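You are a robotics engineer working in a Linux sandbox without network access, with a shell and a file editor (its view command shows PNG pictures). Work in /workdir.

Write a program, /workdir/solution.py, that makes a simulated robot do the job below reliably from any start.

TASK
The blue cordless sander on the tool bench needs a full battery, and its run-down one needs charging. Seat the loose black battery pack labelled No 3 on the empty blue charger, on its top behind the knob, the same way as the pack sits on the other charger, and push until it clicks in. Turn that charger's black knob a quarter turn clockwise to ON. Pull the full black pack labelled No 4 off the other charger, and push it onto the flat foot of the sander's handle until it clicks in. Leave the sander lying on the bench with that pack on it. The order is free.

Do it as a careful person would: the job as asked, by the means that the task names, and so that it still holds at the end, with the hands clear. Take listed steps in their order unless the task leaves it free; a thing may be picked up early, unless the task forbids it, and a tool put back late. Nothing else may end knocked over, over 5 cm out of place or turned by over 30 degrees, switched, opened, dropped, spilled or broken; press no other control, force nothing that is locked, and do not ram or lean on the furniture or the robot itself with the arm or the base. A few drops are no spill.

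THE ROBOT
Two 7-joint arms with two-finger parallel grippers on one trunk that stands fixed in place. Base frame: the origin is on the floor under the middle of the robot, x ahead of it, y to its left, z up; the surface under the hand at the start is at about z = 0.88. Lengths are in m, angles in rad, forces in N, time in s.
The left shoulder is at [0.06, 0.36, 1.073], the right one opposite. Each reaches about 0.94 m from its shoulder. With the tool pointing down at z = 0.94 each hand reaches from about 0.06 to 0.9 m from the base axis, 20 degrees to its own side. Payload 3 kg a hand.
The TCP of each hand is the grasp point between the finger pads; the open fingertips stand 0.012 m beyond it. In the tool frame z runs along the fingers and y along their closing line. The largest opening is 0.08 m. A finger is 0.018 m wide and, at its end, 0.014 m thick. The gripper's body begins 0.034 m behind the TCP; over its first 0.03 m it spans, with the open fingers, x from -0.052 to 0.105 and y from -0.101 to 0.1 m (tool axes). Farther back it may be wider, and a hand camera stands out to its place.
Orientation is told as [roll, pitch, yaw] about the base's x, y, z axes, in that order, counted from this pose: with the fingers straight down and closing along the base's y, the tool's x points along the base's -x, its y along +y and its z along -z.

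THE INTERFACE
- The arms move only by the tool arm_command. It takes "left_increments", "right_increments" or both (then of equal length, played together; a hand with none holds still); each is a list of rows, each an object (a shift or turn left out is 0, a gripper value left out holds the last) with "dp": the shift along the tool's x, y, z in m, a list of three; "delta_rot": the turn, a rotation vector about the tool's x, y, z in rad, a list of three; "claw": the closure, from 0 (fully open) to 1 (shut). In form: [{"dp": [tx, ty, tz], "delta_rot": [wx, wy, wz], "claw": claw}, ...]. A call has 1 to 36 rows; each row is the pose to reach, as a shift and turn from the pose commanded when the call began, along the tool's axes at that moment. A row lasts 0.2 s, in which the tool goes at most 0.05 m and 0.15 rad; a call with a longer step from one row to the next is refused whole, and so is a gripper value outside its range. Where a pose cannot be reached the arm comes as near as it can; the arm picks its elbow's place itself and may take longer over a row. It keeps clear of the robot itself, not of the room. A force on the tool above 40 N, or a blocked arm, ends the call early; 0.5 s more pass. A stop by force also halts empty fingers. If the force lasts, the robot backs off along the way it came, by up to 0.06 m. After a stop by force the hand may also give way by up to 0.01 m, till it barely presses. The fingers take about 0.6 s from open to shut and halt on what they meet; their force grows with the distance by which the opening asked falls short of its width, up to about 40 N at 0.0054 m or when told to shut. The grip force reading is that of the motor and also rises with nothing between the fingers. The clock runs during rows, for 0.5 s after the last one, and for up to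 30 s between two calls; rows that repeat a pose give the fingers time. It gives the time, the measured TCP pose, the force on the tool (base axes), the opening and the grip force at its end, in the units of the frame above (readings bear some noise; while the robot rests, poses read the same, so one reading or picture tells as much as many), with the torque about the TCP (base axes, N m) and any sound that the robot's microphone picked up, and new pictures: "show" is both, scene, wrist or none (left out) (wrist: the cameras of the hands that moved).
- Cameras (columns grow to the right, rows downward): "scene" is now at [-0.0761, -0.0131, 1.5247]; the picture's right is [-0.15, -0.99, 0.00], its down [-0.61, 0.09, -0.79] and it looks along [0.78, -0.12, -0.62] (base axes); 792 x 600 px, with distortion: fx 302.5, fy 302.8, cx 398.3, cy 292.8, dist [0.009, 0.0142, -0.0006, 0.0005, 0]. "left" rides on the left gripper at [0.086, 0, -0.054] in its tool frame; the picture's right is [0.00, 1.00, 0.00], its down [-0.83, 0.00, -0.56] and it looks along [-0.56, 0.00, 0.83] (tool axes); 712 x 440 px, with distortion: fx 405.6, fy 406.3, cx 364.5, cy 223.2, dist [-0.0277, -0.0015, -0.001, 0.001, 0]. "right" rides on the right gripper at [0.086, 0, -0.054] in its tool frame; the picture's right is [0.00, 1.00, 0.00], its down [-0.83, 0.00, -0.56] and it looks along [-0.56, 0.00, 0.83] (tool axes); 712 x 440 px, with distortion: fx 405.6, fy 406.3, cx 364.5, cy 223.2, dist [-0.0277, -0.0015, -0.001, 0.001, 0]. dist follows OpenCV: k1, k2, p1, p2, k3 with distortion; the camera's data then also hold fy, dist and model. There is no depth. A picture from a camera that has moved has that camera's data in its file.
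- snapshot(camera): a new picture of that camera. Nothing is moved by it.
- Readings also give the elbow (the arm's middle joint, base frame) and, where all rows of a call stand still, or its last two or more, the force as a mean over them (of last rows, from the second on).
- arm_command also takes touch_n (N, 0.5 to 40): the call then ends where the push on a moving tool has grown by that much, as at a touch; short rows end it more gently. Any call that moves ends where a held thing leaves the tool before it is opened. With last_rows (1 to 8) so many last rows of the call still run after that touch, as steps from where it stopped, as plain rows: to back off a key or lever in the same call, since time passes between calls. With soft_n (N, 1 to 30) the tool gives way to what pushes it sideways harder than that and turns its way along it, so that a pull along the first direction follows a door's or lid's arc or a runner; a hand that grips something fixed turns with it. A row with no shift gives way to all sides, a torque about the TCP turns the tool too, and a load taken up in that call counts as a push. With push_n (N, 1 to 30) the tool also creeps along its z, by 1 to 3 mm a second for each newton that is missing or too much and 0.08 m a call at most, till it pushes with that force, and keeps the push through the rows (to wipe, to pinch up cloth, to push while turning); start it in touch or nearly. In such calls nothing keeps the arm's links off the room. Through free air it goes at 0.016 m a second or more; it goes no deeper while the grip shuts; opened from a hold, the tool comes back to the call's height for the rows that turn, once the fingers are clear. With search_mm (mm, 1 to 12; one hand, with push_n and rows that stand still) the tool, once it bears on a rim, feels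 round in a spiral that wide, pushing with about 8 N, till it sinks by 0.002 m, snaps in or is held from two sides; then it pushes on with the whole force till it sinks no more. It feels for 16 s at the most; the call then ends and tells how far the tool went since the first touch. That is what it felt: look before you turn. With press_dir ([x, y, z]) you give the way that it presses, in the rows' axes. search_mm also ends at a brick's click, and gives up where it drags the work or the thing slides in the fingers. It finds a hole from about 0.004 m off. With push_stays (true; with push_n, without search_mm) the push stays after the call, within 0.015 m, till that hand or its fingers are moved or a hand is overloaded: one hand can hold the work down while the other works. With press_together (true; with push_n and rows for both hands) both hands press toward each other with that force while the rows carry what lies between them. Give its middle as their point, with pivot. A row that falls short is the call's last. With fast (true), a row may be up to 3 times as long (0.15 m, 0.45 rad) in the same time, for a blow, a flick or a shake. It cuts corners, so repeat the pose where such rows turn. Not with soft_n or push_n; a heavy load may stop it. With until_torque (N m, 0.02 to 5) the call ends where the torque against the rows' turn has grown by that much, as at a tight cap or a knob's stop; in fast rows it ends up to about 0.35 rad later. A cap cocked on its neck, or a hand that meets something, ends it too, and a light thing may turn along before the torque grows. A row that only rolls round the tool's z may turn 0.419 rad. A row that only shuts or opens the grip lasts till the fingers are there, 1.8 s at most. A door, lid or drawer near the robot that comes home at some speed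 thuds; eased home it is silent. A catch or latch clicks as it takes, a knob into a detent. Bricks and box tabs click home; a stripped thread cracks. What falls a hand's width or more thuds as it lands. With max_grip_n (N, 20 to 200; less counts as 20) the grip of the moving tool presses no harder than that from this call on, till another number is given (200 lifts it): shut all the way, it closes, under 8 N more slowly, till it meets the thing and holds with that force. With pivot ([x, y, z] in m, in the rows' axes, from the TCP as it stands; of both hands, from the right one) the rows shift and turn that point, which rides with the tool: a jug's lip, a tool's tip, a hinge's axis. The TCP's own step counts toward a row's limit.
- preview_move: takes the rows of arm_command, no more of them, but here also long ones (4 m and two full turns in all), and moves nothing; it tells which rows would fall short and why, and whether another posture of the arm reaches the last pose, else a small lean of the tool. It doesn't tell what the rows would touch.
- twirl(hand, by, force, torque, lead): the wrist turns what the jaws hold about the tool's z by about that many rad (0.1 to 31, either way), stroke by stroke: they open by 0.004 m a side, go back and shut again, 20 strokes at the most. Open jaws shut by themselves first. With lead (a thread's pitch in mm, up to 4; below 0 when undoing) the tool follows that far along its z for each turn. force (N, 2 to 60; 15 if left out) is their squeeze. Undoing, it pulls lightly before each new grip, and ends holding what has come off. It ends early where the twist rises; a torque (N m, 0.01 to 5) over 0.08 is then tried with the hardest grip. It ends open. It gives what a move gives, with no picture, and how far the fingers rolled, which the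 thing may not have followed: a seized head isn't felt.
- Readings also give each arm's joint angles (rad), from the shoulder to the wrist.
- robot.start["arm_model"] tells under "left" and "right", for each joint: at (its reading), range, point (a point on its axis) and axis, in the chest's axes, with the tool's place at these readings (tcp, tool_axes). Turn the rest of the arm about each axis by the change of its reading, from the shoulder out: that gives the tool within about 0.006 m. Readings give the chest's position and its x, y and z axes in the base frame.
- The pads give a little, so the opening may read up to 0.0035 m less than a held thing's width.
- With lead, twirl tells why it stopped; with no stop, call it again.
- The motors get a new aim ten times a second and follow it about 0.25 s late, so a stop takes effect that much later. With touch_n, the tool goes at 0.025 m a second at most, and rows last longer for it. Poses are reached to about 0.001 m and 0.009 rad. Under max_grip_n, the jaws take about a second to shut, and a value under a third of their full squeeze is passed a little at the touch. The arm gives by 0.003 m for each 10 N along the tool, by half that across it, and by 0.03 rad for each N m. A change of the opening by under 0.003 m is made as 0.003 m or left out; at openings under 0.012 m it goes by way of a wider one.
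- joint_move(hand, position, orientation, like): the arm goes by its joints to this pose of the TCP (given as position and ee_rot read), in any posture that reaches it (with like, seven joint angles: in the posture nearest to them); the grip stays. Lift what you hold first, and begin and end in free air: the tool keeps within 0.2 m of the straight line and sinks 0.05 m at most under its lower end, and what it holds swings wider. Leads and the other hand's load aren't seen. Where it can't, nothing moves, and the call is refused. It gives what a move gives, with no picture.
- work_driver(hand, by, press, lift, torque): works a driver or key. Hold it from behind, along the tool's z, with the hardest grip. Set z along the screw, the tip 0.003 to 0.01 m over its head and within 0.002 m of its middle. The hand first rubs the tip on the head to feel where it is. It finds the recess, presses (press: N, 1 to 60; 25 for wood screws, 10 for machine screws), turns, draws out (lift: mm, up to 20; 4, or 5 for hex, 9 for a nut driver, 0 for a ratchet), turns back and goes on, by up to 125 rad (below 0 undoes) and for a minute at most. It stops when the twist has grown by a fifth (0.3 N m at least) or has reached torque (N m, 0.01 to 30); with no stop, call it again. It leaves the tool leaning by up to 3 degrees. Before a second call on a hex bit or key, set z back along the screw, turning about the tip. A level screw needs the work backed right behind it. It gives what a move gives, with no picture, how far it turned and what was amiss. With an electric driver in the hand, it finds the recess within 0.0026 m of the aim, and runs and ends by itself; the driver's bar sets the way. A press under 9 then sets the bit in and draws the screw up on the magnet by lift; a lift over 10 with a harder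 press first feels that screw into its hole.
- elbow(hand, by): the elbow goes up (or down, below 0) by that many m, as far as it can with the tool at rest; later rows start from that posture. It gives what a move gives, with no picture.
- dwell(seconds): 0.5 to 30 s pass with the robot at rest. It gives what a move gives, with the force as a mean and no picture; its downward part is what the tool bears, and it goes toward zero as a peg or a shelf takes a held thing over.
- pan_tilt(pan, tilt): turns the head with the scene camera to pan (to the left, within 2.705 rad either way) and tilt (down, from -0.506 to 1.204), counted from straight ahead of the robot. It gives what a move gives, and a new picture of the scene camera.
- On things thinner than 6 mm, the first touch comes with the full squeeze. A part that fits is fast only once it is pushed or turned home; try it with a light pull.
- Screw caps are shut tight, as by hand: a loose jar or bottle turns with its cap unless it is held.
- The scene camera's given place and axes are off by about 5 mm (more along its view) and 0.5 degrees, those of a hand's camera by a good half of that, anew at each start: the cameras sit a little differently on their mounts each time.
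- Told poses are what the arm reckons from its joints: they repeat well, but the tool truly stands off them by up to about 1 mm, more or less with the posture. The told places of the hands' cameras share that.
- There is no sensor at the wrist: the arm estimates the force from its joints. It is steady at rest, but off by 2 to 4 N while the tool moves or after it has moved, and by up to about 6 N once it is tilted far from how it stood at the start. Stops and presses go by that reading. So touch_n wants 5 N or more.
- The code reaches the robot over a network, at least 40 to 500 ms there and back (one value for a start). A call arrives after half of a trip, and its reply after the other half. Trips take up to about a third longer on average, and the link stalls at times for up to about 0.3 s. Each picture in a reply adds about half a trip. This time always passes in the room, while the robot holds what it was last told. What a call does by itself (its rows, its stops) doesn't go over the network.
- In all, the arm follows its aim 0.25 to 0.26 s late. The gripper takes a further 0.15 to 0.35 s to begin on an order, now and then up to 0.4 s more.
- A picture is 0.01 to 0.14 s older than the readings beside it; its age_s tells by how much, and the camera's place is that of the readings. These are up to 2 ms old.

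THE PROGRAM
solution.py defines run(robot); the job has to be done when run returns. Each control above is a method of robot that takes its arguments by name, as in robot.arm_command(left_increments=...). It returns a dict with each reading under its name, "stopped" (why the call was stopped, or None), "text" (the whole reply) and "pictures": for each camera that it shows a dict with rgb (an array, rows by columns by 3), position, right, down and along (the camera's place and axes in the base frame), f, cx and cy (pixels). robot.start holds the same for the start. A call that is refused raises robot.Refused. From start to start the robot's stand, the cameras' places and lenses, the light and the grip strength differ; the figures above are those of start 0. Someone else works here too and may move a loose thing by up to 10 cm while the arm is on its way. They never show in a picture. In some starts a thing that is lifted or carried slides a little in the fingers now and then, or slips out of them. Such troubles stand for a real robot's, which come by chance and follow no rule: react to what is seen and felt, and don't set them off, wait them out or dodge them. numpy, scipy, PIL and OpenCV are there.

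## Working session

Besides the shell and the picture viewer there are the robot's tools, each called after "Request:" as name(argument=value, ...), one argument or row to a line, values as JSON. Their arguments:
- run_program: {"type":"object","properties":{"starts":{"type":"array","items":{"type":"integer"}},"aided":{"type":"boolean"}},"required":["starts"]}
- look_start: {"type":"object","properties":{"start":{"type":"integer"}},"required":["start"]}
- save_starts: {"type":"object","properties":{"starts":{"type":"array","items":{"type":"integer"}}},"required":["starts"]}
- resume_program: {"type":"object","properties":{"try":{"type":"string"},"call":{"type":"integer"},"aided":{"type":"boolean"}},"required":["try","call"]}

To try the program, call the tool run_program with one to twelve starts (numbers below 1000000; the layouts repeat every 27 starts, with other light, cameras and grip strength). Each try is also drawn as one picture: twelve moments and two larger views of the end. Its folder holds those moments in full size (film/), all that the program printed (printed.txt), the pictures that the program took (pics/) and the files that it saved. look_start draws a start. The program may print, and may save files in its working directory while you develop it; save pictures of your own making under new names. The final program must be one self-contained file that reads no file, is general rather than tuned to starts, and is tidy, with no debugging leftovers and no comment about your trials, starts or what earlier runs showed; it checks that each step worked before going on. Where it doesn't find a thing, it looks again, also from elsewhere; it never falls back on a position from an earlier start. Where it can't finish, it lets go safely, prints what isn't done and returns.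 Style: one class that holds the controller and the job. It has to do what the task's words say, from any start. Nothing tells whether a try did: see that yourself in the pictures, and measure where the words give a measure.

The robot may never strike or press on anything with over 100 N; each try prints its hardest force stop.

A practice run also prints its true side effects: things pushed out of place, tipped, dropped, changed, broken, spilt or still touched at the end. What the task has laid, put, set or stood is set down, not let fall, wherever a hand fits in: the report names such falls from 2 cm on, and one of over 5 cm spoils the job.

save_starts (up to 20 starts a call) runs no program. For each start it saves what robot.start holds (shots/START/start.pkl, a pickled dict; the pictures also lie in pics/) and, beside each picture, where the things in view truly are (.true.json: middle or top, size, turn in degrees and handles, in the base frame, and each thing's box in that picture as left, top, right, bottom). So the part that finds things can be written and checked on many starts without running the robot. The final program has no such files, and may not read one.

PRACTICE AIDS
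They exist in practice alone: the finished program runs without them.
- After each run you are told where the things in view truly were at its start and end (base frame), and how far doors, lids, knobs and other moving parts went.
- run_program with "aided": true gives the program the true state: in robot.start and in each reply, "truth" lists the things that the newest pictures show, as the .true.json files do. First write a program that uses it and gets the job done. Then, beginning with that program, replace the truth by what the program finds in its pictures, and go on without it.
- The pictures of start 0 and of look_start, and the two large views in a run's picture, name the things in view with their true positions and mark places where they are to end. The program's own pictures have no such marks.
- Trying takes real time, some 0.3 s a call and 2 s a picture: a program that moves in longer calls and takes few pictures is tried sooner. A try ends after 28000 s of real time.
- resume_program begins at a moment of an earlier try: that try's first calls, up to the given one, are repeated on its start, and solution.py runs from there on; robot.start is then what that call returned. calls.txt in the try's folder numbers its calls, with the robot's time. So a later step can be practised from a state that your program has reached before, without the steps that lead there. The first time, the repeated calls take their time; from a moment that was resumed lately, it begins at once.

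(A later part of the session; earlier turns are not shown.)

```bash
cd /workdir; cat dev/p1.py
```

```text
"""Puts the run-down battery pack on charge and the full one on the cordless sander.

Things are found by matching models of their shape and colours to the pictures.
Poses are 4 x 4 matrices. The things' own frames are:
  pack     origin in its middle, x towards the latch, z out of the face with the lamps
  charger  origin on its top under the knob, x towards the back, z up
  sander   origin in the middle of the foot's flat face, x up the handle, y towards the pad
"""

from itertools import product
from types import SimpleNamespace

import cv2
import numpy as np
from numpy.linalg import inv, norm
from scipy.optimize import least_squares
from scipy.spatial.transform import Rotation
from scipy.special import expit

X, Y, Z = np.eye(3)
DEG = np.pi / 180


# ---------------------------------------------------------------- geometry

def pose(position=(0, 0, 0), axes=np.eye(3)):
    frame = np.eye(4)
    frame[:3, :3], frame[:3, 3] = axes, position
    return frame


def shift(x=0, y=0, z=0, rx=0, ry=0, rz=0):
    return pose((x, y, z), Rotation.from_rotvec((rx, ry, rz)).as_matrix())


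def unit(vector):
    return vector / norm(vector)


def turned(frame, x=0, y=0, z=0, rx=0, ry=0, rz=0):
    """The frame shifted along, and turned on the spot about, the base's axes."""
    return pose(frame[:3, 3] + (x, y, z), shift(0, 0, 0, rx, ry, rz)[:3, :3] @ frame[:3, :3])


def carry(frame, points):
    return np.asarray(points, float) @ frame[:3, :3].T + frame[:3, 3]


def heading(vector):
    return np.arctan2(vector[1], vector[0])


def wrap(angle):
    return (angle + np.pi) % (2 * np.pi) - np.pi


def apart(a, b):
    """The distance and the angle between two poses."""
    return norm(a[:3, 3] - b[:3, 3]), Rotation.from_matrix(a[:3, :3].T @ b[:3, :3]).magnitude()


def near(a, b, distance, angle):
    return bool(np.all(np.less(apart(a, b), (distance, angle))))


def tool_pose(position, roll=0, pitch=0, yaw=0):
    return pose(position, Rotation.from_euler("xyz", (roll, pitch, yaw)).as_matrix() * (-1, 1, -1))


def tool_angles(tool):
    return Rotation.from_matrix(tool[:3, :3] * (-1, 1, -1)).as_euler("xyz")


def grid(xs, ys, zs):
    return np.array(list(product(xs, ys, zs)), float)


def filled(boxes, spacing=0.018):
    """Points that fill boxes given by their low and high corners."""
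    return np.vstack([grid(*(np.linspace(a, b, int((b - a) / spacing) + 2) for a, b in zip(*box)))
                      for box in boxes])


def bevelled(middle, half, bevel):
    """The corners of a box with bevelled edges."""
    signs = grid(*[(-1, 1)] * 3)
    return np.vstack([signs * (np.array(half) - bevel * (1 - axis)) for axis in np.eye(3)]) + middle


def patch(middle, half, normal, paint="light"):
    """A flat rectangle as a shape: corners, the way it faces, and the paint that it stands out by."""
    return np.unique(grid(*[(-1, 1)] * 3) * half, axis=0) + middle, normal, paint


# ---------------------------------------------------------------- the things

BENCH_HEIGHT = 0.88

PACK_HALF = np.array([0.055, 0.036, 0.030])
PACK_CORNERS = bevelled((0, 0, 0), PACK_HALF, 0.0072)
PACK_BOXES = [(-PACK_HALF, PACK_HALF)]
PACK_POINTS = filled(PACK_BOXES)
PACK_PRINTS = [  # middle, half size, normal, the share of it that is bright, has sharp edges
    ((-0.020, 0, 0.0302), (0.020, 0.010, 0), Z, 0.8, True),
    ((0.0398, 0, 0.0304), (0.0033, 0.006, 0), Z, 1.0, True),
    ((0.0308, 0, 0.0304), (0.0033, 0.006, 0), Z, 1.0, True),
    ((0.0173, 0, 0.0304), (0.008, 0.006, 0), Z, 0.5, False),
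    ((0, -0.0362, 0), (0.025, 0, 0.012), -Y, 0.8, True),
    ((0, 0.036, 0.001), (0.020, 0, 0.008), Y, 0.4, False),
    ((0.0555, 0, -0.009), (0, 0.025, 0.009), X, 1.0, True),
]
PACK_OUTLINE = [(PACK_CORNERS, None, "dark")]
PACK_SHAPES = PACK_OUTLINE + [patch(*item[:3]) for item in PACK_PRINTS if item[4]]
PACK_FLIPS = [np.diag(d + (1.0,)) for d in ((1, 1, 1), (1, -1, -1), (-1, 1, -1), (-1, -1, 1))]
UPRIGHT = shift(z=PACK_HALF[2])
ON_SIDE = shift(z=PACK_HALF[1], rx=-90 * DEG)
ON_END = shift(z=PACK_HALF[0], ry=-90 * DEG)

CHARGER_HEIGHT = 0.05
CHARGER_BOXES = [((-0.040, -0.040, -0.05), (0.140, 0.110, 0)),
                 ((-0.025, -0.053, -0.05), (0.110, 0.123, -0.042)),
                 ((-0.015, -0.015, 0), (0.015, 0.015, 0.032)),
                 ((-0.014, 0.051, 0), (0.004, 0.099, 0.009))]
CHARGER_PLATE = [patch((0, 0, 0), (0.03, 0.03, 0), Z)]
CHARGER_SEAT = shift(0.09, 0.035, PACK_HALF[2], rz=90 * DEG)
CHARGER_MARKS = [  # points, their paint, weight
    (np.vstack([grid((-0.022, 0.022), (-0.023, 0.023), [0]), grid([-0.023], (-0.01, 0.01), [0])]), "white", 0.4),
    (np.vstack([grid((-0.03, 0.02, 0.04), (0.042, 0.075, 0.1), [0]), grid((0.04, 0.08, 0.125), (-0.03, 0.1), [0])]),
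     "blue", 0.4),
    (np.vstack([grid([-0.06], (-0.03, 0.035, 0.1), [-0.05]), grid((0.0, 0.05, 0.1), (-0.065, 0.135), [-0.02])]),
     "wood", 0.2),
]
CHARGING_LAMP = np.array([-0.005, 0.09, 0.005])
KNOB_TOP = 0.032
KNOB_ON = -45 * DEG

SANDER_BOXES = [((0, -0.044, -0.036), (0.016, 0.044, 0.036)),
                ((0.016, -0.030, -0.025), (0.034, 0.026, 0.025)),
                ((0.034, -0.022, -0.016), (0.130, 0.018, 0.016)),
                ((0.088, 0.018, -0.010), (0.130, 0.037, 0.010)),
                ((0.126, -0.060, -0.036), (0.202, 0.140, 0.036)),
                ((0.038, 0.076, -0.028), (0.130, 0.132, 0.028)),
                ((0.104, 0.140, -0.036), (0.224, 0.156, 0.036))]
SANDER_POINTS = filled(SANDER_BOXES)
SANDER_FOOT = [(bevelled((0.008, 0, 0.028), (0.008, 0.044, 0.008), 0.003), None, "blue")]
SANDER_STRIPE = [patch((0.077, -0.002, 0.0163), (0.043, 0.0055, 0), Z, "blue")]
SANDER_MARKS = [
    (grid((0.148, 0.164, 0.18), (0.01, 0.04, 0.07, 0.1), [0.02]), "blue", 0.25),
    (grid([0.008], (-0.033, -0.015, 0.015, 0.033), (0.005, 0.025)), "blue", 0.2),
    (np.vstack([grid((0.15, 0.175), (-0.02, -0.04), [0.015]), grid((0.055, 0.08, 0.105), (0.092, 0.115), [0.015]),
                grid((0.06, 0.085, 0.11), (-0.015, 0.011), [0.008])]), "black", 0.35),
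    (np.vstack([grid([-0.025], (-0.03, 0.03), [-0.03]), grid((0.05, 0.1), [-0.055], [-0.01]),
                grid([0.225], (0.0, 0.08), [0.01]), grid([0.01], (0.07, 0.12), [-0.02])]), "wood", 0.2),
]
SANDER_SEAT = pose((-PACK_HALF[2], 0, 0), np.column_stack([Y, -Z, -X]))
SANDER_HEIGHT = 0.036
HANDLE_GRASP = tool_pose((0.059, -0.002, 0.008), yaw=180 * DEG)
HANDLE_WIDTH = 0.04

FULL_OPENING = 0.08
HAND_BOXES = [((-0.052, -0.101, -0.10), (0.040, 0.101, -0.034)),
              ((0.040, -0.035, -0.08), (0.105, 0.035, -0.034))]
HAND_POINTS = np.vstack([filled(HAND_BOXES), filled([((-0.06, -0.06, -0.26), (0.06, 0.06, -0.12))], 0.04)])
CAMERA_PLACE = np.array([0.086, 0, -0.054])
CAMERA_AXIS = np.array([-0.56, 0, 0.83])


def finger_points(opening, side):
    inner = opening / 2
    points = filled([((-0.009, inner, -0.01), (0.009, inner + 0.015, 0.012)),
                     ((-0.011, inner + 0.004, -0.034), (0.011, inner + 0.027, -0.012))], 0.012)
    return points * (1, side, 1)


GRIPPER_POINTS = np.vstack([HAND_POINTS, finger_points(FULL_OPENING, 1), finger_points(FULL_OPENING, -1)])


def pack_grasps():
    """The tool's poses in the pack's frame: square on a face, or slanted over an edge."""
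    grasps = []
    for closing, step in product((Y, -Y, Z, -Z), range(8)):
        approach = X * np.cos(step * 45 * DEG) + np.cross(closing, X) * np.sin(step * 45 * DEG)
        reach = PACK_CORNERS @ approach
        entry = PACK_CORNERS[reach < reach.min() + 1e-6].mean(0)
        axes = np.column_stack([np.cross(closing, approach), closing, approach])
        for offset in (0, -0.032, 0.032) if step % 4 == 2 else (0,):
            grasps.append(SimpleNamespace(
                tool=pose(entry + 0.029 * approach + offset * X, axes), width=2 * abs(closing @ PACK_HALF),
                central=step % 4 == 2 and offset == 0, cost=2.0 * bool(offset)))
    return grasps


GRASPS = pack_grasps()


# ---------------------------------------------------------------- pictures

def make_view(picture, cast=0.0):
    """An undistorted picture with its camera's pose and a map, from 0 to 1, for each paint."""
    lens = np.array([[picture["f"], 0, picture["cx"]], [0, picture.get("fy", picture["f"]), picture["cy"]], [0, 0, 1]])
    rgb = cv2.undistort(np.asarray(picture["rgb"], np.float32), lens, np.asarray(picture.get("dist", [0] * 5), float))
    red, green, blue = np.log(cv2.GaussianBlur(rgb, (0, 0), 0.9) + 6).transpose(2, 0, 1)
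    light = (red + green + blue) / 3
    warm = red - blue - float(cast)
    grey = expit((0.22 - abs(warm)) / 0.05)
    black = grey * expit((np.log(np.float32(120)) - light) / 0.12)
    paints = {"light": light / 1.2, "warm": warm, "red": red, "black": black, "coloured": 1 - black,
              "dark": black - 0.4 * light,
              "blue": expit((-warm - 0.2) / 0.06), "wood": expit((warm - 0.25) / 0.06), "grey": grey,
              "white": expit((0.33 - abs(warm)) / 0.05) * expit((light - np.log(np.float32(125))) / 0.1)}
    axes = Rotation.from_matrix(np.column_stack([picture["right"], picture["down"], picture["along"]]))
    shown = cv2.erode((rgb.sum(2) > 0).astype(np.float32), np.ones((7, 7)), borderValue=0)
    return SimpleNamespace(lens=lens, camera=pose(picture["position"], axes.as_matrix()), paints=paints, shown=shown)


def pixels(view, local):
    """Where points, given in the camera's frame, lie in the picture."""
    return local[..., :2] / np.maximum(local[..., 2:], 0.005) * view.lens[[0, 1], [0, 1]] + view.lens[:2, 2]


def lookup(image, places):
    flat = places.reshape(-1, places.shape[-2], 2).astype(np.float32)
    return cv2.remap(image, flat, None, cv2.INTER_LINEAR).reshape(places.shape[:-1])


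def paint_at(view, paint, points):
    """The paint at points of the base frame; 0 where they aren't shown."""
    places = pixels(view, carry(inv(view.camera), points))
    return lookup(view.paints[paint], places) * lookup(view.shown, places)


def colour_cast(views, chargers):
    """How warm the chargers' white plates look."""
    return np.median([paint_at(view, "warm", carry(frame, CHARGER_MARKS[0][0])) for view in views for frame in chargers])


def hide(view, points):
    """Leaves out the part of the picture that a convex body covers."""
    places = np.clip(pixels(view, carry(inv(view.camera), points)), -5000, 5000)
    hull = cv2.convexHull(places.astype(np.int32))
    cv2.fillConvexPoly(view.shown, hull, 0)
    cv2.polylines(view.shown, [hull], True, 0, 9)


def match(views, marks, frame, offsets):
    """How well the marks fit the views, from 0 to 1, for the frame moved by each offset."""
    return sum(weight * paint_at(view, paint, offsets[:, None] + carry(frame, points)).mean(1)
               for view in views for points, paint, weight in marks) / len(views)


def distinct(found, distance, count):
    """The best scored poses that lie at least this far apart."""
    kept = []
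    for score, frame in sorted(found, key=lambda item: -item[0]):
        if len(kept) < count and all(norm(frame[:3, 3] - other[:3, 3]) > distance for _, other in kept):
            kept.append((score, frame))
    return kept


def search(views, marks, middle, span, step, yaws, count=1):
    """Tries a level thing at all places within span of middle; gives the best as (score, pose)."""
    offsets = grid(*(np.arange(-s, s + step / 2, step) for s in span), [0])
    found = []
    for yaw in yaws:
        frame = shift(*middle, rz=yaw)
        scores = match(views, marks, frame, offsets)
        found += [(scores[i], turned(frame, *offsets[i])) for i in np.argsort(-scores)[:20 * count]]
    return distinct(found, 0.1, count)


def find_edges(view, shapes, seen, reach):
    """Looks for the shapes' edges within reach of where they should be.

    seen is the thing's pose in the camera's frame. A row of the result holds a point of an edge, the edge's
    normal in the picture, where along it the edge was found, the size of a pixel there, and a weight.
    """
    rows = [np.zeros((0, 8))]
    for corners, normal, paint in shapes:
        local = carry(seen, corners)
        middle = local.mean(0)
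        if local[:, 2].min() < 0.005 or normal is not None and seen[:3, :3] @ normal @ middle > -0.25 * norm(middle):
            continue
        places = pixels(view, local)
        ring = cv2.convexHull(places.astype(np.float32), returnPoints=False)[:, 0]
        points, normals = [], []
        for i, j in zip(ring, np.roll(ring, -1)):
            along = places[j] - places[i]
            count = min(int(norm(along) / 6), 20)
            for part in (np.arange(count) + 0.5) / max(count, 1) * 0.9 + 0.05:
                points.append(corners[i] + part * (corners[j] - corners[i]))
                normals.append(np.array([along[1], -along[0]]) / norm(along))
        if not points:
            continue
        local = carry(seen, points)
        shown = lookup(view.shown, pixels(view, local)) > 0.9
        if not shown.any():
            continue
        points, normals, local = np.array(points)[shown], np.array(normals)[shown], local[shown]
        places, size = pixels(view, local), local[:, 2] / view.lens[0, 0]
        limit = np.clip(reach / size, 2, 90)[:, None]
        steps = np.arange(-int(limit.max()) - 4, int(limit.max()) + 5)
        lines = places[:, None] + steps[:, None] * normals[:, None]
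        profile = lookup(view.paints[paint], lines)
        fall = profile[:, :-4] + profile[:, 1:-3] - profile[:, 3:-1] - profile[:, 4:]
        fall, steps = fall * lookup(view.shown, lines)[:, 2:-2], steps[2:-2]
        best = np.argmax(fall * np.exp(-0.5 * (steps / limit) ** 2) * (abs(steps) <= limit), 1).clip(1, len(steps) - 2)
        before, peak, after = (fall[np.arange(len(best)), best + k] for k in (-1, 0, 1))
        found = steps[best] + np.clip(0.5 * (before - after) / np.minimum(before - 2 * peak + after, -1e-6), -1, 1)
        rows.append(np.column_stack([points, normals, np.sum(places * normals, 1) + found, size,
                                     np.clip(peak / 0.6, 0, 1) ** 2]))
    return np.vstack(rows)


def edge_misses(view, edges, seen):
    return (np.sum(pixels(view, carry(seen, edges[:, :3])) * edges[:, 3:5], 1) - edges[:, 5]) * edges[:, 6]


def fit_edges(views, shapes, seen, spread, reach):
    """Fits unknowns of the given spreads so that the shapes' edges fall on those in the views.

    seen(unknowns, view) is the thing's pose in the camera's frame. Gives the unknowns, and the share of the
    edges that were met.
    """
    spread = np.array(spread, float)
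    scaled = np.zeros(len(spread))

    def misses(values):
        return np.concatenate([edge_misses(v, e, seen(values * spread, v)) for v, e in zip(views, edges)])

    def cost(values):
        miss = misses(values) / (0.3 * within)
        return np.concatenate([np.sign(miss) * np.sqrt(weights * np.log1p(miss ** 2)), 0.5 * values])

    for within in np.geomspace(reach, 0.0015, 5):
        edges = [find_edges(v, shapes, seen(scaled * spread, v), within) for v in views]
        weights = np.concatenate([e[:, 7] for e in edges])
        if len(weights) < 12:
            return scaled * spread, 0.0
        scaled = least_squares(cost, scaled, max_nfev=8).x
    return scaled * spread, float(np.mean((abs(misses(scaled)) < 0.001) & (weights > 0.25)))


def fit_level(views, shapes, frame, reach=0.008):
    """The pose of a thing that rests near frame, and the share of its edges that were met."""
    def place(v):
        return turned(frame, *v[:3], rz=v[3])

    values, met = fit_edges(views, shapes, lambda v, view: inv(view.camera) @ place(v), (0.02, 0.02, 0.001, 0.2), reach)
    return place(values), met


def print_mismatch(views, frame):
    """How far the bright prints of a pack at this pose differ from what the views show, from 0 to 1."""
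    total, count = 0.0, 1e-6
    for view, axis, sign in product(views, range(3), (-1, 1)):
        normal = sign * np.eye(3)[axis]
        sight = view.camera[:3, 3] - carry(frame, normal * PACK_HALF)
        facing = frame[:3, :3] @ normal @ sight / norm(sight)
        if facing < 0.2:
            continue
        points = grid(*([sign * half] if i == axis else np.arange(0.01 - half, half - 0.009, 0.002)
                        for i, half in enumerate(PACK_HALF)))
        light = paint_at(view, "light", carry(frame, points))
        points, light = points[light > 1], light[light > 1]
        if len(points) < 50:
            continue
        bright = expit((light - np.percentile(light, 25) - 0.4) / 0.06)
        expected = sum(share * np.all(abs(points - middle) < np.add(half, 0.001 * abs(face)), 1)
                       for middle, half, face, share, _ in PACK_PRINTS)
        total += facing * np.sum((bright - expected) ** 2)
        count += facing * len(points)
    return total / count if count > 1 else 1.0


def outline_marks(view, frame):
    """Marks just inside and just outside the outline that a pack at this pose has in the view."""
    places = pixels(view, carry(inv(view.camera) @ frame, PACK_CORNERS))
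    ring = PACK_CORNERS[cv2.convexHull(places.astype(np.float32), returnPoints=False)[:, 0]]
    ring = np.vstack([ring, ring[0]])
    length = np.concatenate([[0], np.cumsum(norm(np.diff(ring, axis=0), axis=1))])
    rim = np.column_stack([np.interp(np.linspace(0, length[-1], 24, endpoint=False), length, c) for c in ring.T])
    return [(np.vstack([rim * 0.85, rim[::2] * 0.5]), "grey", 0.25), (rim * 0.85, "black", 0.35),
            (rim * 1.2, "coloured", 0.4)]


def search_pack(views, middles, count):
    """Tries the pack's outline in each of its rests around points of what it may rest on."""
    offsets = grid(*[np.arange(-0.035, 0.04, 0.01)] * 2, [0])
    found = {}
    for middle in middles:
        if max(paint_at(view, "black", middle + offsets + 0.035 * Z).mean() for view in views) < 0.2:
            continue
        for (kind, rest), yaw in product(enumerate((UPRIGHT, ON_SIDE, ON_END)), np.arange(0, 180, 15) * DEG):
            frame = shift(*middle, rz=yaw) @ rest
            scores = sum(match([view], outline_marks(view, frame), frame, offsets) for view in views) / len(views)
            found.setdefault(kind, []).append((scores.max(), turned(frame, *offsets[scores.argmax()])))
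    return sorted((item for items in found.values() for item in distinct(items, 0.025, count)),
                  key=lambda item: -item[0])


def fit_pack(views, rough):
    """A score, and the pose of a pack that rests near rough."""
    frame, met = fit_level(views, PACK_SHAPES, rough)
    return met - 2 * print_mismatch(views, frame), frame


def identify_pack(views, rough):
    """Like fit_pack where only the outline is known: the prints have to tell which way round the pack lies."""
    frame, _ = fit_level(views, PACK_OUTLINE, rough, 0.012)
    mismatches = np.array([print_mismatch(views, frame @ flip) for flip in PACK_FLIPS])
    best, second = np.argsort(mismatches)[:2]
    score, frame = fit_pack(views, frame @ PACK_FLIPS[best])
    return score * (mismatches[second] - mismatches[best] > 0.015), frame
```

```bash
cd /workdir; sed -n 1,340p dev/p2.py
```

```text
def fit_held_pack(view, tool, held):
    """The share of its edges that were met, and the pose in the tool's frame, of a pack that may have slid."""
    def fit(start, reach):
        values, met = fit_edges([view], PACK_SHAPES, lambda v, _: inv(view.camera) @ tool @ shift(*v) @ start,
                                (0.01, 0.001, 0.01, 0.005, 0.2, 0.005), reach)
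        return met, shift(*values) @ start

    best = fit(held, 0.004)
    for sunk, tilt in product((0, 0.008, 0.016, 0.024), (0, -15, 15, -30, 30)):
        if best[0] < 0.85:
            start = inv(tool) @ turned(tool, z=-sunk) @ shift(ry=tilt * DEG) @ held
            best = max(best, fit(start, 0.008), key=lambda item: item[0])
    return best


def knob_angle(view, charger):
    """Where the white line on the knob points, in the charger's frame, and how clearly it shows."""
    angles = np.arange(-180, 180, 2) * DEG
    line, left, right = (
        paint_at(view, "light", [carry(charger @ shift(rz=a), grid((0.005, 0.007, 0.009, 0.011), [y], [KNOB_TOP]))
                                 for a in angles]) for y in (0, 0.003, -0.003))
    contrast = (line - np.maximum(left, right)).mean(1)
    return angles[contrast.argmax()], contrast.max()


# ---------------------------------------------------------------- the arms

SIDES = {"left": 1, "right": -1}
OTHER = {"left": "right", "right": "left"}
SHOULDER = np.array([0.06, 0.36, 1.073])
UPPER_ARM, FOREARM, WRIST_LINK, FLANGE = 0.327, 0.393, 0.088, 0.207
PARKED = np.array([0.38, 0.52, 1.28])
PARKED_POSTURE = [-0.3, -0.6, 0, 2.1, 0, 1.65, -0.3]
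STANDOFF = 0.075
HOVER = 0.03
GOOD_FIT = 0.55
PLATE_VIEWS = [  # for the right hand: point on the charger, distance, yaw, pitch
    ((0.02, -0.1), 0.30, 0, 17), ((0, 0), 0.20, -50, 0), ((0, 0), 0.21, 30, 30),
    ((0, -0.04), 0.22, 110, 0), ((-0.08, 0.03), 0.27, 45, 0)]


def nearest_hand(point):
    return "left" if point[1] > 0.1 else "right"


def easiest_yaw(hand, point):
    """The tool's yaw in the middle of what the wrist can turn."""
    return heading(point - SHOULDER * (1, SIDES[hand], 1)) - SIDES[hand] * 45 * DEG


def awkwardness(hand, tool):
    """How near to its limits the arm, with its elbow up, comes at this pose; infinite beyond them."""
    forearm = flange = carry(tool, -FLANGE * Z) - SHOULDER * (1, SIDES[hand], 1)
    along = tool[:3, 2]
    for _ in range(4):
        link = unit(forearm - forearm @ along * along)
        wrist = flange - WRIST_LINK * link
        span = norm(wrist)
        sag = np.arccos(np.clip((FOREARM ** 2 + span ** 2 - UPPER_ARM ** 2) / (2 * FOREARM * span), -1, 1)) + 12 * DEG
        across = unit(np.cross(Z, wrist))
        forearm = Rotation.from_rotvec(sag * across).apply(wrist / span)
    roll = np.arctan2(along @ across, along @ np.cross(across, forearm))
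    bend = np.arccos(np.clip(forearm @ along, -1, 0.9999))
    twist = wrap(45 * DEG - SIDES[hand] * np.arctan2(link @ tool[:3, 1], -link @ tool[:3, 0]))
    shares = np.array([(span - 0.44) / 0.235, roll / (115 * DEG), 14 * DEG / bend, twist / (160 * DEG)])
    return 3 * np.sum(shares ** 4) if abs(shares).max() < 1 else np.inf


def upright(tool):
    return tool_pose(tool[:3, 3], yaw=tool_angles(tool)[2])


def corners(start, goal, height):
    """The corners of a way that crosses no lower than height; it makes wide turns with the tool upright."""
    ends = [turned(tool, z=max(0, height - tool[2, 3])) for tool in (start, goal)]
    if abs(wrap(tool_angles(goal)[2] - tool_angles(start)[2])) > 20 * DEG:
        ends[1:1] = [upright(tool) for tool in ends if tool[2, 2] > -0.95]
    return ends


def line(hand, start, goal, step, turn):
    """The tool's poses on a straight way, turning the way round that the wrist allows."""
    ends = np.array([[*tool[:3, 3], *tool_angles(tool)] for tool in (start, goal)])
    for end in ends:
        middle = easiest_yaw(hand, end[:3])
        end[5] = middle + wrap(end[5] - middle)
    change = ends[1] - ends[0]
    count = int(max(norm(change[:3]) / step, norm(change[3:]) / turn)) + 1
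    return [tool_pose(values[:3], *values[3:]) for values in np.linspace(*ends, count + 1)[1:]]


def between(hand, *tools, step=0.04, turn=0.13):
    return [tool for start, goal in zip(tools, tools[1:]) for tool in line(hand, start, goal, step, turn)]


def increments(start, tools):
    """The rows that lead from start through these poses; a turn may go on beyond half a circle."""
    rows, turn = [], np.zeros(3)
    for tool in tools:
        step = inv(start) @ tool
        short = Rotation.from_matrix(step[:3, :3]).as_rotvec()
        long = short * (1 - 2 * np.pi / max(norm(short), 1e-9))
        turn = long if norm(short) > 0.5 and norm(long - turn) < norm(short - turn) else short
        rows.append({"dp": step[:3, 3].tolist(), "delta_rot": turn.tolist()})
    return rows


def looking_at(point, distance, yaw, pitch=0):
    return tool_pose(point, pitch=pitch, yaw=yaw) @ shift(*-(CAMERA_PLACE + distance * CAMERA_AXIS))


def pushing(pack):
    """The tool's pose with the fingertips on the top face of a pack that lies on its side."""
    return tool_pose(carry(pack, (0, 0, PACK_HALF[2] + 0.012)) + 0.008 * Z, pitch=-15 * DEG, yaw=heading(-pack[:3, 2]))


# ---------------------------------------------------------------- the job

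BOXES = {"bench": [((-5, -5, -1), (5, 5, 0))], "empty charger": CHARGER_BOXES, "full charger": CHARGER_BOXES,
         "sander": SANDER_BOXES, "pack No 3": PACK_BOXES, "pack No 4": PACK_BOXES}
CHARGERS = ("empty charger", "full charger")
SEAT_TRIES = [(0, 0), (0, 0)] + [(0.003 * np.cos(a), 0.003 * np.sin(a)) for a in np.arange(0, 360, 60) * DEG]
FOOT_TRIES = (0, 0, 0.0025, -0.0025, 0.005, -0.005)
ALL_YAWS = np.arange(-180, 180, 10) * DEG


class BatterySwap:
    """Drives the robot and does the job."""

    def __init__(self, robot):
        self.robot, self.state, self.text = robot, robot.start, ""
        self.things = {"bench": shift(z=BENCH_HEIGHT)}
        self.mounts = {camera: np.eye(4) for camera in ("scene", *SIDES)}
        self.casts = {camera: 0.0 for camera in self.mounts}
        self.hand_for = {}  # the hand that measures and serves each charger
        self.refused = []  # places of a pack, and grips at them, that turned out to be out of reach
        self.pack = "pack No 3"  # the pack that is being worked on
        self.held = None  # its pose in the tool's frame while a hand holds it
        self.holder = None  # the hand that holds the sander

    # ------------------------------------------------------------ moving

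    def tool(self, hand):
        return tool_pose(self.state[hand + "_position"], *self.state[hand + "_ee_rot"])

    def opening(self, hand):
        return self.state[hand + "_opening"]

    def command(self, hand, rows, **options):
        """Plays rows; tells whether they ran to their end."""
        self.state = self.robot.arm_command(**{hand + "_increments": rows}, **options)
        return not self.state["stopped"]

    def heard(self, sound):
        return any(line.startswith("heard") and sound in line for line in self.state["text"].splitlines())

    def set_claw(self, hand, claw):
        self.command(hand, [{"claw": claw}])

    def move(self, hand, *goals, step=0.04, turn=0.13, **options):
        """Moves the tool straight from goal to goal; tells whether nothing stopped it."""
        start, rows = self.tool(hand), min(36, int(2.7 / turn))
        tools = between(hand, start, *goals, step=step, turn=turn)
        for first in range(0, len(tools), rows):
            part = tools[first:first + rows]
            if not self.command(hand, increments(start, part), **options):
                return False
            start = part[-1]
        return True

    def reaches(self, hand, *goals):
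        self.park(OTHER[hand])
        stops = [self.tool(hand), *goals]
        way = [corner for start, goal in zip(stops, goals) for corner in corners(start, goal, 0)[1:]]
        rows = increments(stops[0], between(hand, stops[0], *way, step=0.3, turn=0.6))
        return "fall short" not in self.robot.preview_move(**{hand + "_increments": rows})["text"]

    def clearance(self, points, *without):
        """How far the points keep from all known things but those named."""
        gaps = [np.inf]
        for name, frame in self.things.items():
            if name not in without:
                local = carry(inv(frame), points).T
                gaps += [np.maximum(np.c_[[low]].T - local, local - np.c_[[high]].T).max(0).min()
                         for low, high in BOXES[name]]
        return min(gaps)

    def cross(self, hand, goal):
        """Takes the tool through free air, at the lowest height that clears everything."""
        points, without, step, margin = GRIPPER_POINTS, (), 0.04, 0.02
        if self.held is not None:
            points, without = np.vstack([points, carry(self.held, PACK_POINTS)]), (self.pack,)
            step, margin = 0.025, 0.025
        start = self.tool(hand)
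        for height in np.arange(min(start[2, 3], goal[2, 3]), 1.5, 0.01):
            way = corners(start, goal, height)
            if all(self.clearance(carry(tool, points), *without) > margin
                   for tool in [way[0], *between(hand, *way, step=0.02)]):
                break
        return self.move(hand, way[0], *way, way[-1], goal, step=step)

    def at(self, hand, goal):
        return near(self.tool(hand), goal, 0.015, 4 * DEG)

    def park(self, hand):
        """Takes a hand aside; an arm that has wound itself up is brought there by its joints."""
        goal = tool_pose(PARKED * (1, SIDES[hand], 1))
        if not self.at(hand, goal):
            self.cross(hand, goal)
        if not self.at(hand, goal):
            self.move(hand, turned(self.tool(hand), z=max(0, PARKED[2] - self.tool(hand)[2, 3])))
            self.state = self.robot.joint_move(hand=hand, position=goal[:3, 3].tolist(), orientation=[0, 0, 0],
                                               like=PARKED_POSTURE)

    def travel(self, hand, goal):
        """Takes the empty tool to a pose, with the other arm aside unless it holds the sander."""
        if OTHER[hand] != self.holder:
            self.park(OTHER[hand])
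        if not self.cross(hand, goal):
            raise RuntimeError(f"the {hand} hand was stopped on its way")
        return self.at(hand, goal)

    def press(self, hand, way, travel):
        """Pushes in small steps until something clicks in, then eases off; tells whether it clicked."""
        start, rest = self.tool(hand), np.array(self.state[hand + "_force"])
        pushed, clicked = 0.0, False
        while not clicked and pushed < travel:
            force = (rest - self.state[hand + "_force"]) @ way
            if force > 34:
                break
            step = 0.003 if force < 24 else 0.0015
            if not self.command(hand, increments(start, [turned(start, *way * step)] * 2)):
                return self.heard("snap")
            pushed, clicked = pushed + step, self.heard("snap")
        give = pushed - (self.tool(hand) - start)[:3, 3] @ way
        self.command(hand, increments(start, [turned(start, *-way * give * part) for part in (0.5, 1)]))
        return clicked or self.heard("snap")

    def let_go(self, hand, claw=0.0):
        """Opens the fingers and draws them back."""
        self.set_claw(hand, claw)
        self.held = None
        if hand == self.holder:
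            self.holder = None
        self.move(hand, self.tool(hand) @ shift(z=-STANDOFF), step=0.02)

    # ------------------------------------------------------------ looking

    def view(self, camera):
        view = make_view(self.robot.snapshot(camera=camera)["pictures"][camera], self.casts[camera])
        view.camera = view.camera @ self.mounts[camera]
        if camera in SIDES:
            for side in (1, -1):
                hide(view, carry(self.tool(camera), finger_points(self.opening(camera), side)))
        return view

    def look(self, hand, tool):
        self.travel(hand, tool)
        return self.view(hand)

    def views_of(self, point, distance):
        """Yields a hand's views of a point, from one side after another."""
        options = [(awkwardness(hand, tool) + 0.5 * (hand != nearest_hand(point)), hand, tool) for hand in SIDES
                   for tool in (looking_at(point, distance, yaw, 10 * DEG) for yaw in ALL_YAWS[::6])]
        for cost, hand, tool in sorted(options, key=lambda option: option[0])[:3]:
            if cost < np.inf:
                yield self.look(hand, tool)

    def overviews(self):
        """Yields the head's views of the bench, in one direction after another."""
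        for hand in SIDES:
            self.park(hand)
        for pan in (0, -0.5, 0.5):
            self.state = self.robot.pan_tilt(pan=pan, tilt=0.7)
            yield self.view("scene")

    def bench_height(self):
        return self.things["bench"][2, 3]

    def find_chargers(self):
        for view in self.overviews():
            middle = (0.58, 0, BENCH_HEIGHT + CHARGER_HEIGHT)
            found = search([view], CHARGER_MARKS, middle, (0.3, 0.65), 0.01, ALL_YAWS, 2)
            if len(found) == 2 and found[1][0] > 0.64:
                frames = sorted((frame for _, frame in found), key=lambda frame: paint_at(
                    view, "black", carry(frame @ CHARGER_SEAT, 0.7 * PACK_POINTS)).mean())
                self.things.update(zip(CHARGERS, frames))
                self.things["pack No 4"] = frames[1] @ CHARGER_SEAT
                self.casts["scene"] = colour_cast([view], frames)
                return
        raise RuntimeError("the two chargers are not to be seen")

    def calibrate(self, hand, name):
        """Measures a charger, and how the hand's camera sits on its mount, from views of the knob's plate."""
        for _ in range(3):
            rough, side = self.things[name], -SIDES[hand]
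            views = []
            for (x, y), distance, yaw, pitch in PLATE_VIEWS:
                views.append(self.look(hand, looking_at(carry(rough, (x, side * y, 0)), distance, side * yaw * DEG, pitch * DEG)))
            yaws = heading(rough[:3, 0]) + np.arange(-20, 21, 4) * DEG
            (_, rough), = search(views, CHARGER_MARKS, rough[:3, 3], (0.05, 0.05), 0.003, yaws)
            values, met = fit_edges(
                views, CHARGER_PLATE, lambda v, view: inv(view.camera @ shift(*v[4:])) @ turned(rough, *v[:3], rz=v[3]),
                [0.01, 0.01, 0.01, 0.05] + [0.003] * 3 + [0.006] * 3, 0.01)
            self.things[name] = turned(rough, *values[:3], rz=values[3])
            if met > GOOD_FIT:
                self.mounts[hand] = self.mounts[hand] @ shift(*values[4:])
                self.casts[hand] = colour_cast(views, [self.things[name]])
                return
        raise RuntimeError(f"the plate of the {name} can't be measured")

    def sander_guesses(self):
        if "sander" in self.things:
            yield self.things["sander"]
        for view in self.overviews():
            middle = (0.55, 0, self.bench_height() + SANDER_HEIGHT)
            for score, frame in search([self.without_known(view, "sander")], SANDER_MARKS, middle, (0.3, 0.7), 0.01, ALL_YAWS):
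                if score > 0.6:
                    yield frame

    def without_known(self, view, sought):
        """The view without the chargers and the packs on them."""
        for name, frame in self.things.items():
            if name != sought and (name.startswith("pack") or name in CHARGERS and sought == "sander"):
                hide(view, carry(frame, filled(BOXES[name][:1])))
        return view

    def refit_sander(self, view, rough):
        frame, met = fit_level([view], SANDER_FOOT + SANDER_STRIPE, rough, 0.012)
        if met > 0.3:
            self.things["sander"] = turned(frame, z=self.bench_height() + SANDER_HEIGHT - frame[2, 3])
        return met > 0.3

    def find_sander(self):
        for guess in self.sander_guesses():
            for view in self.views_of(carry(guess, (0.07, 0.03, 0)), 0.28):
                (score, rough), = search([view], SANDER_MARKS, guess[:3, 3], (0.13, 0.13), 0.008, ALL_YAWS)
                if score > 0.65 and self.refit_sander(view, rough):
```

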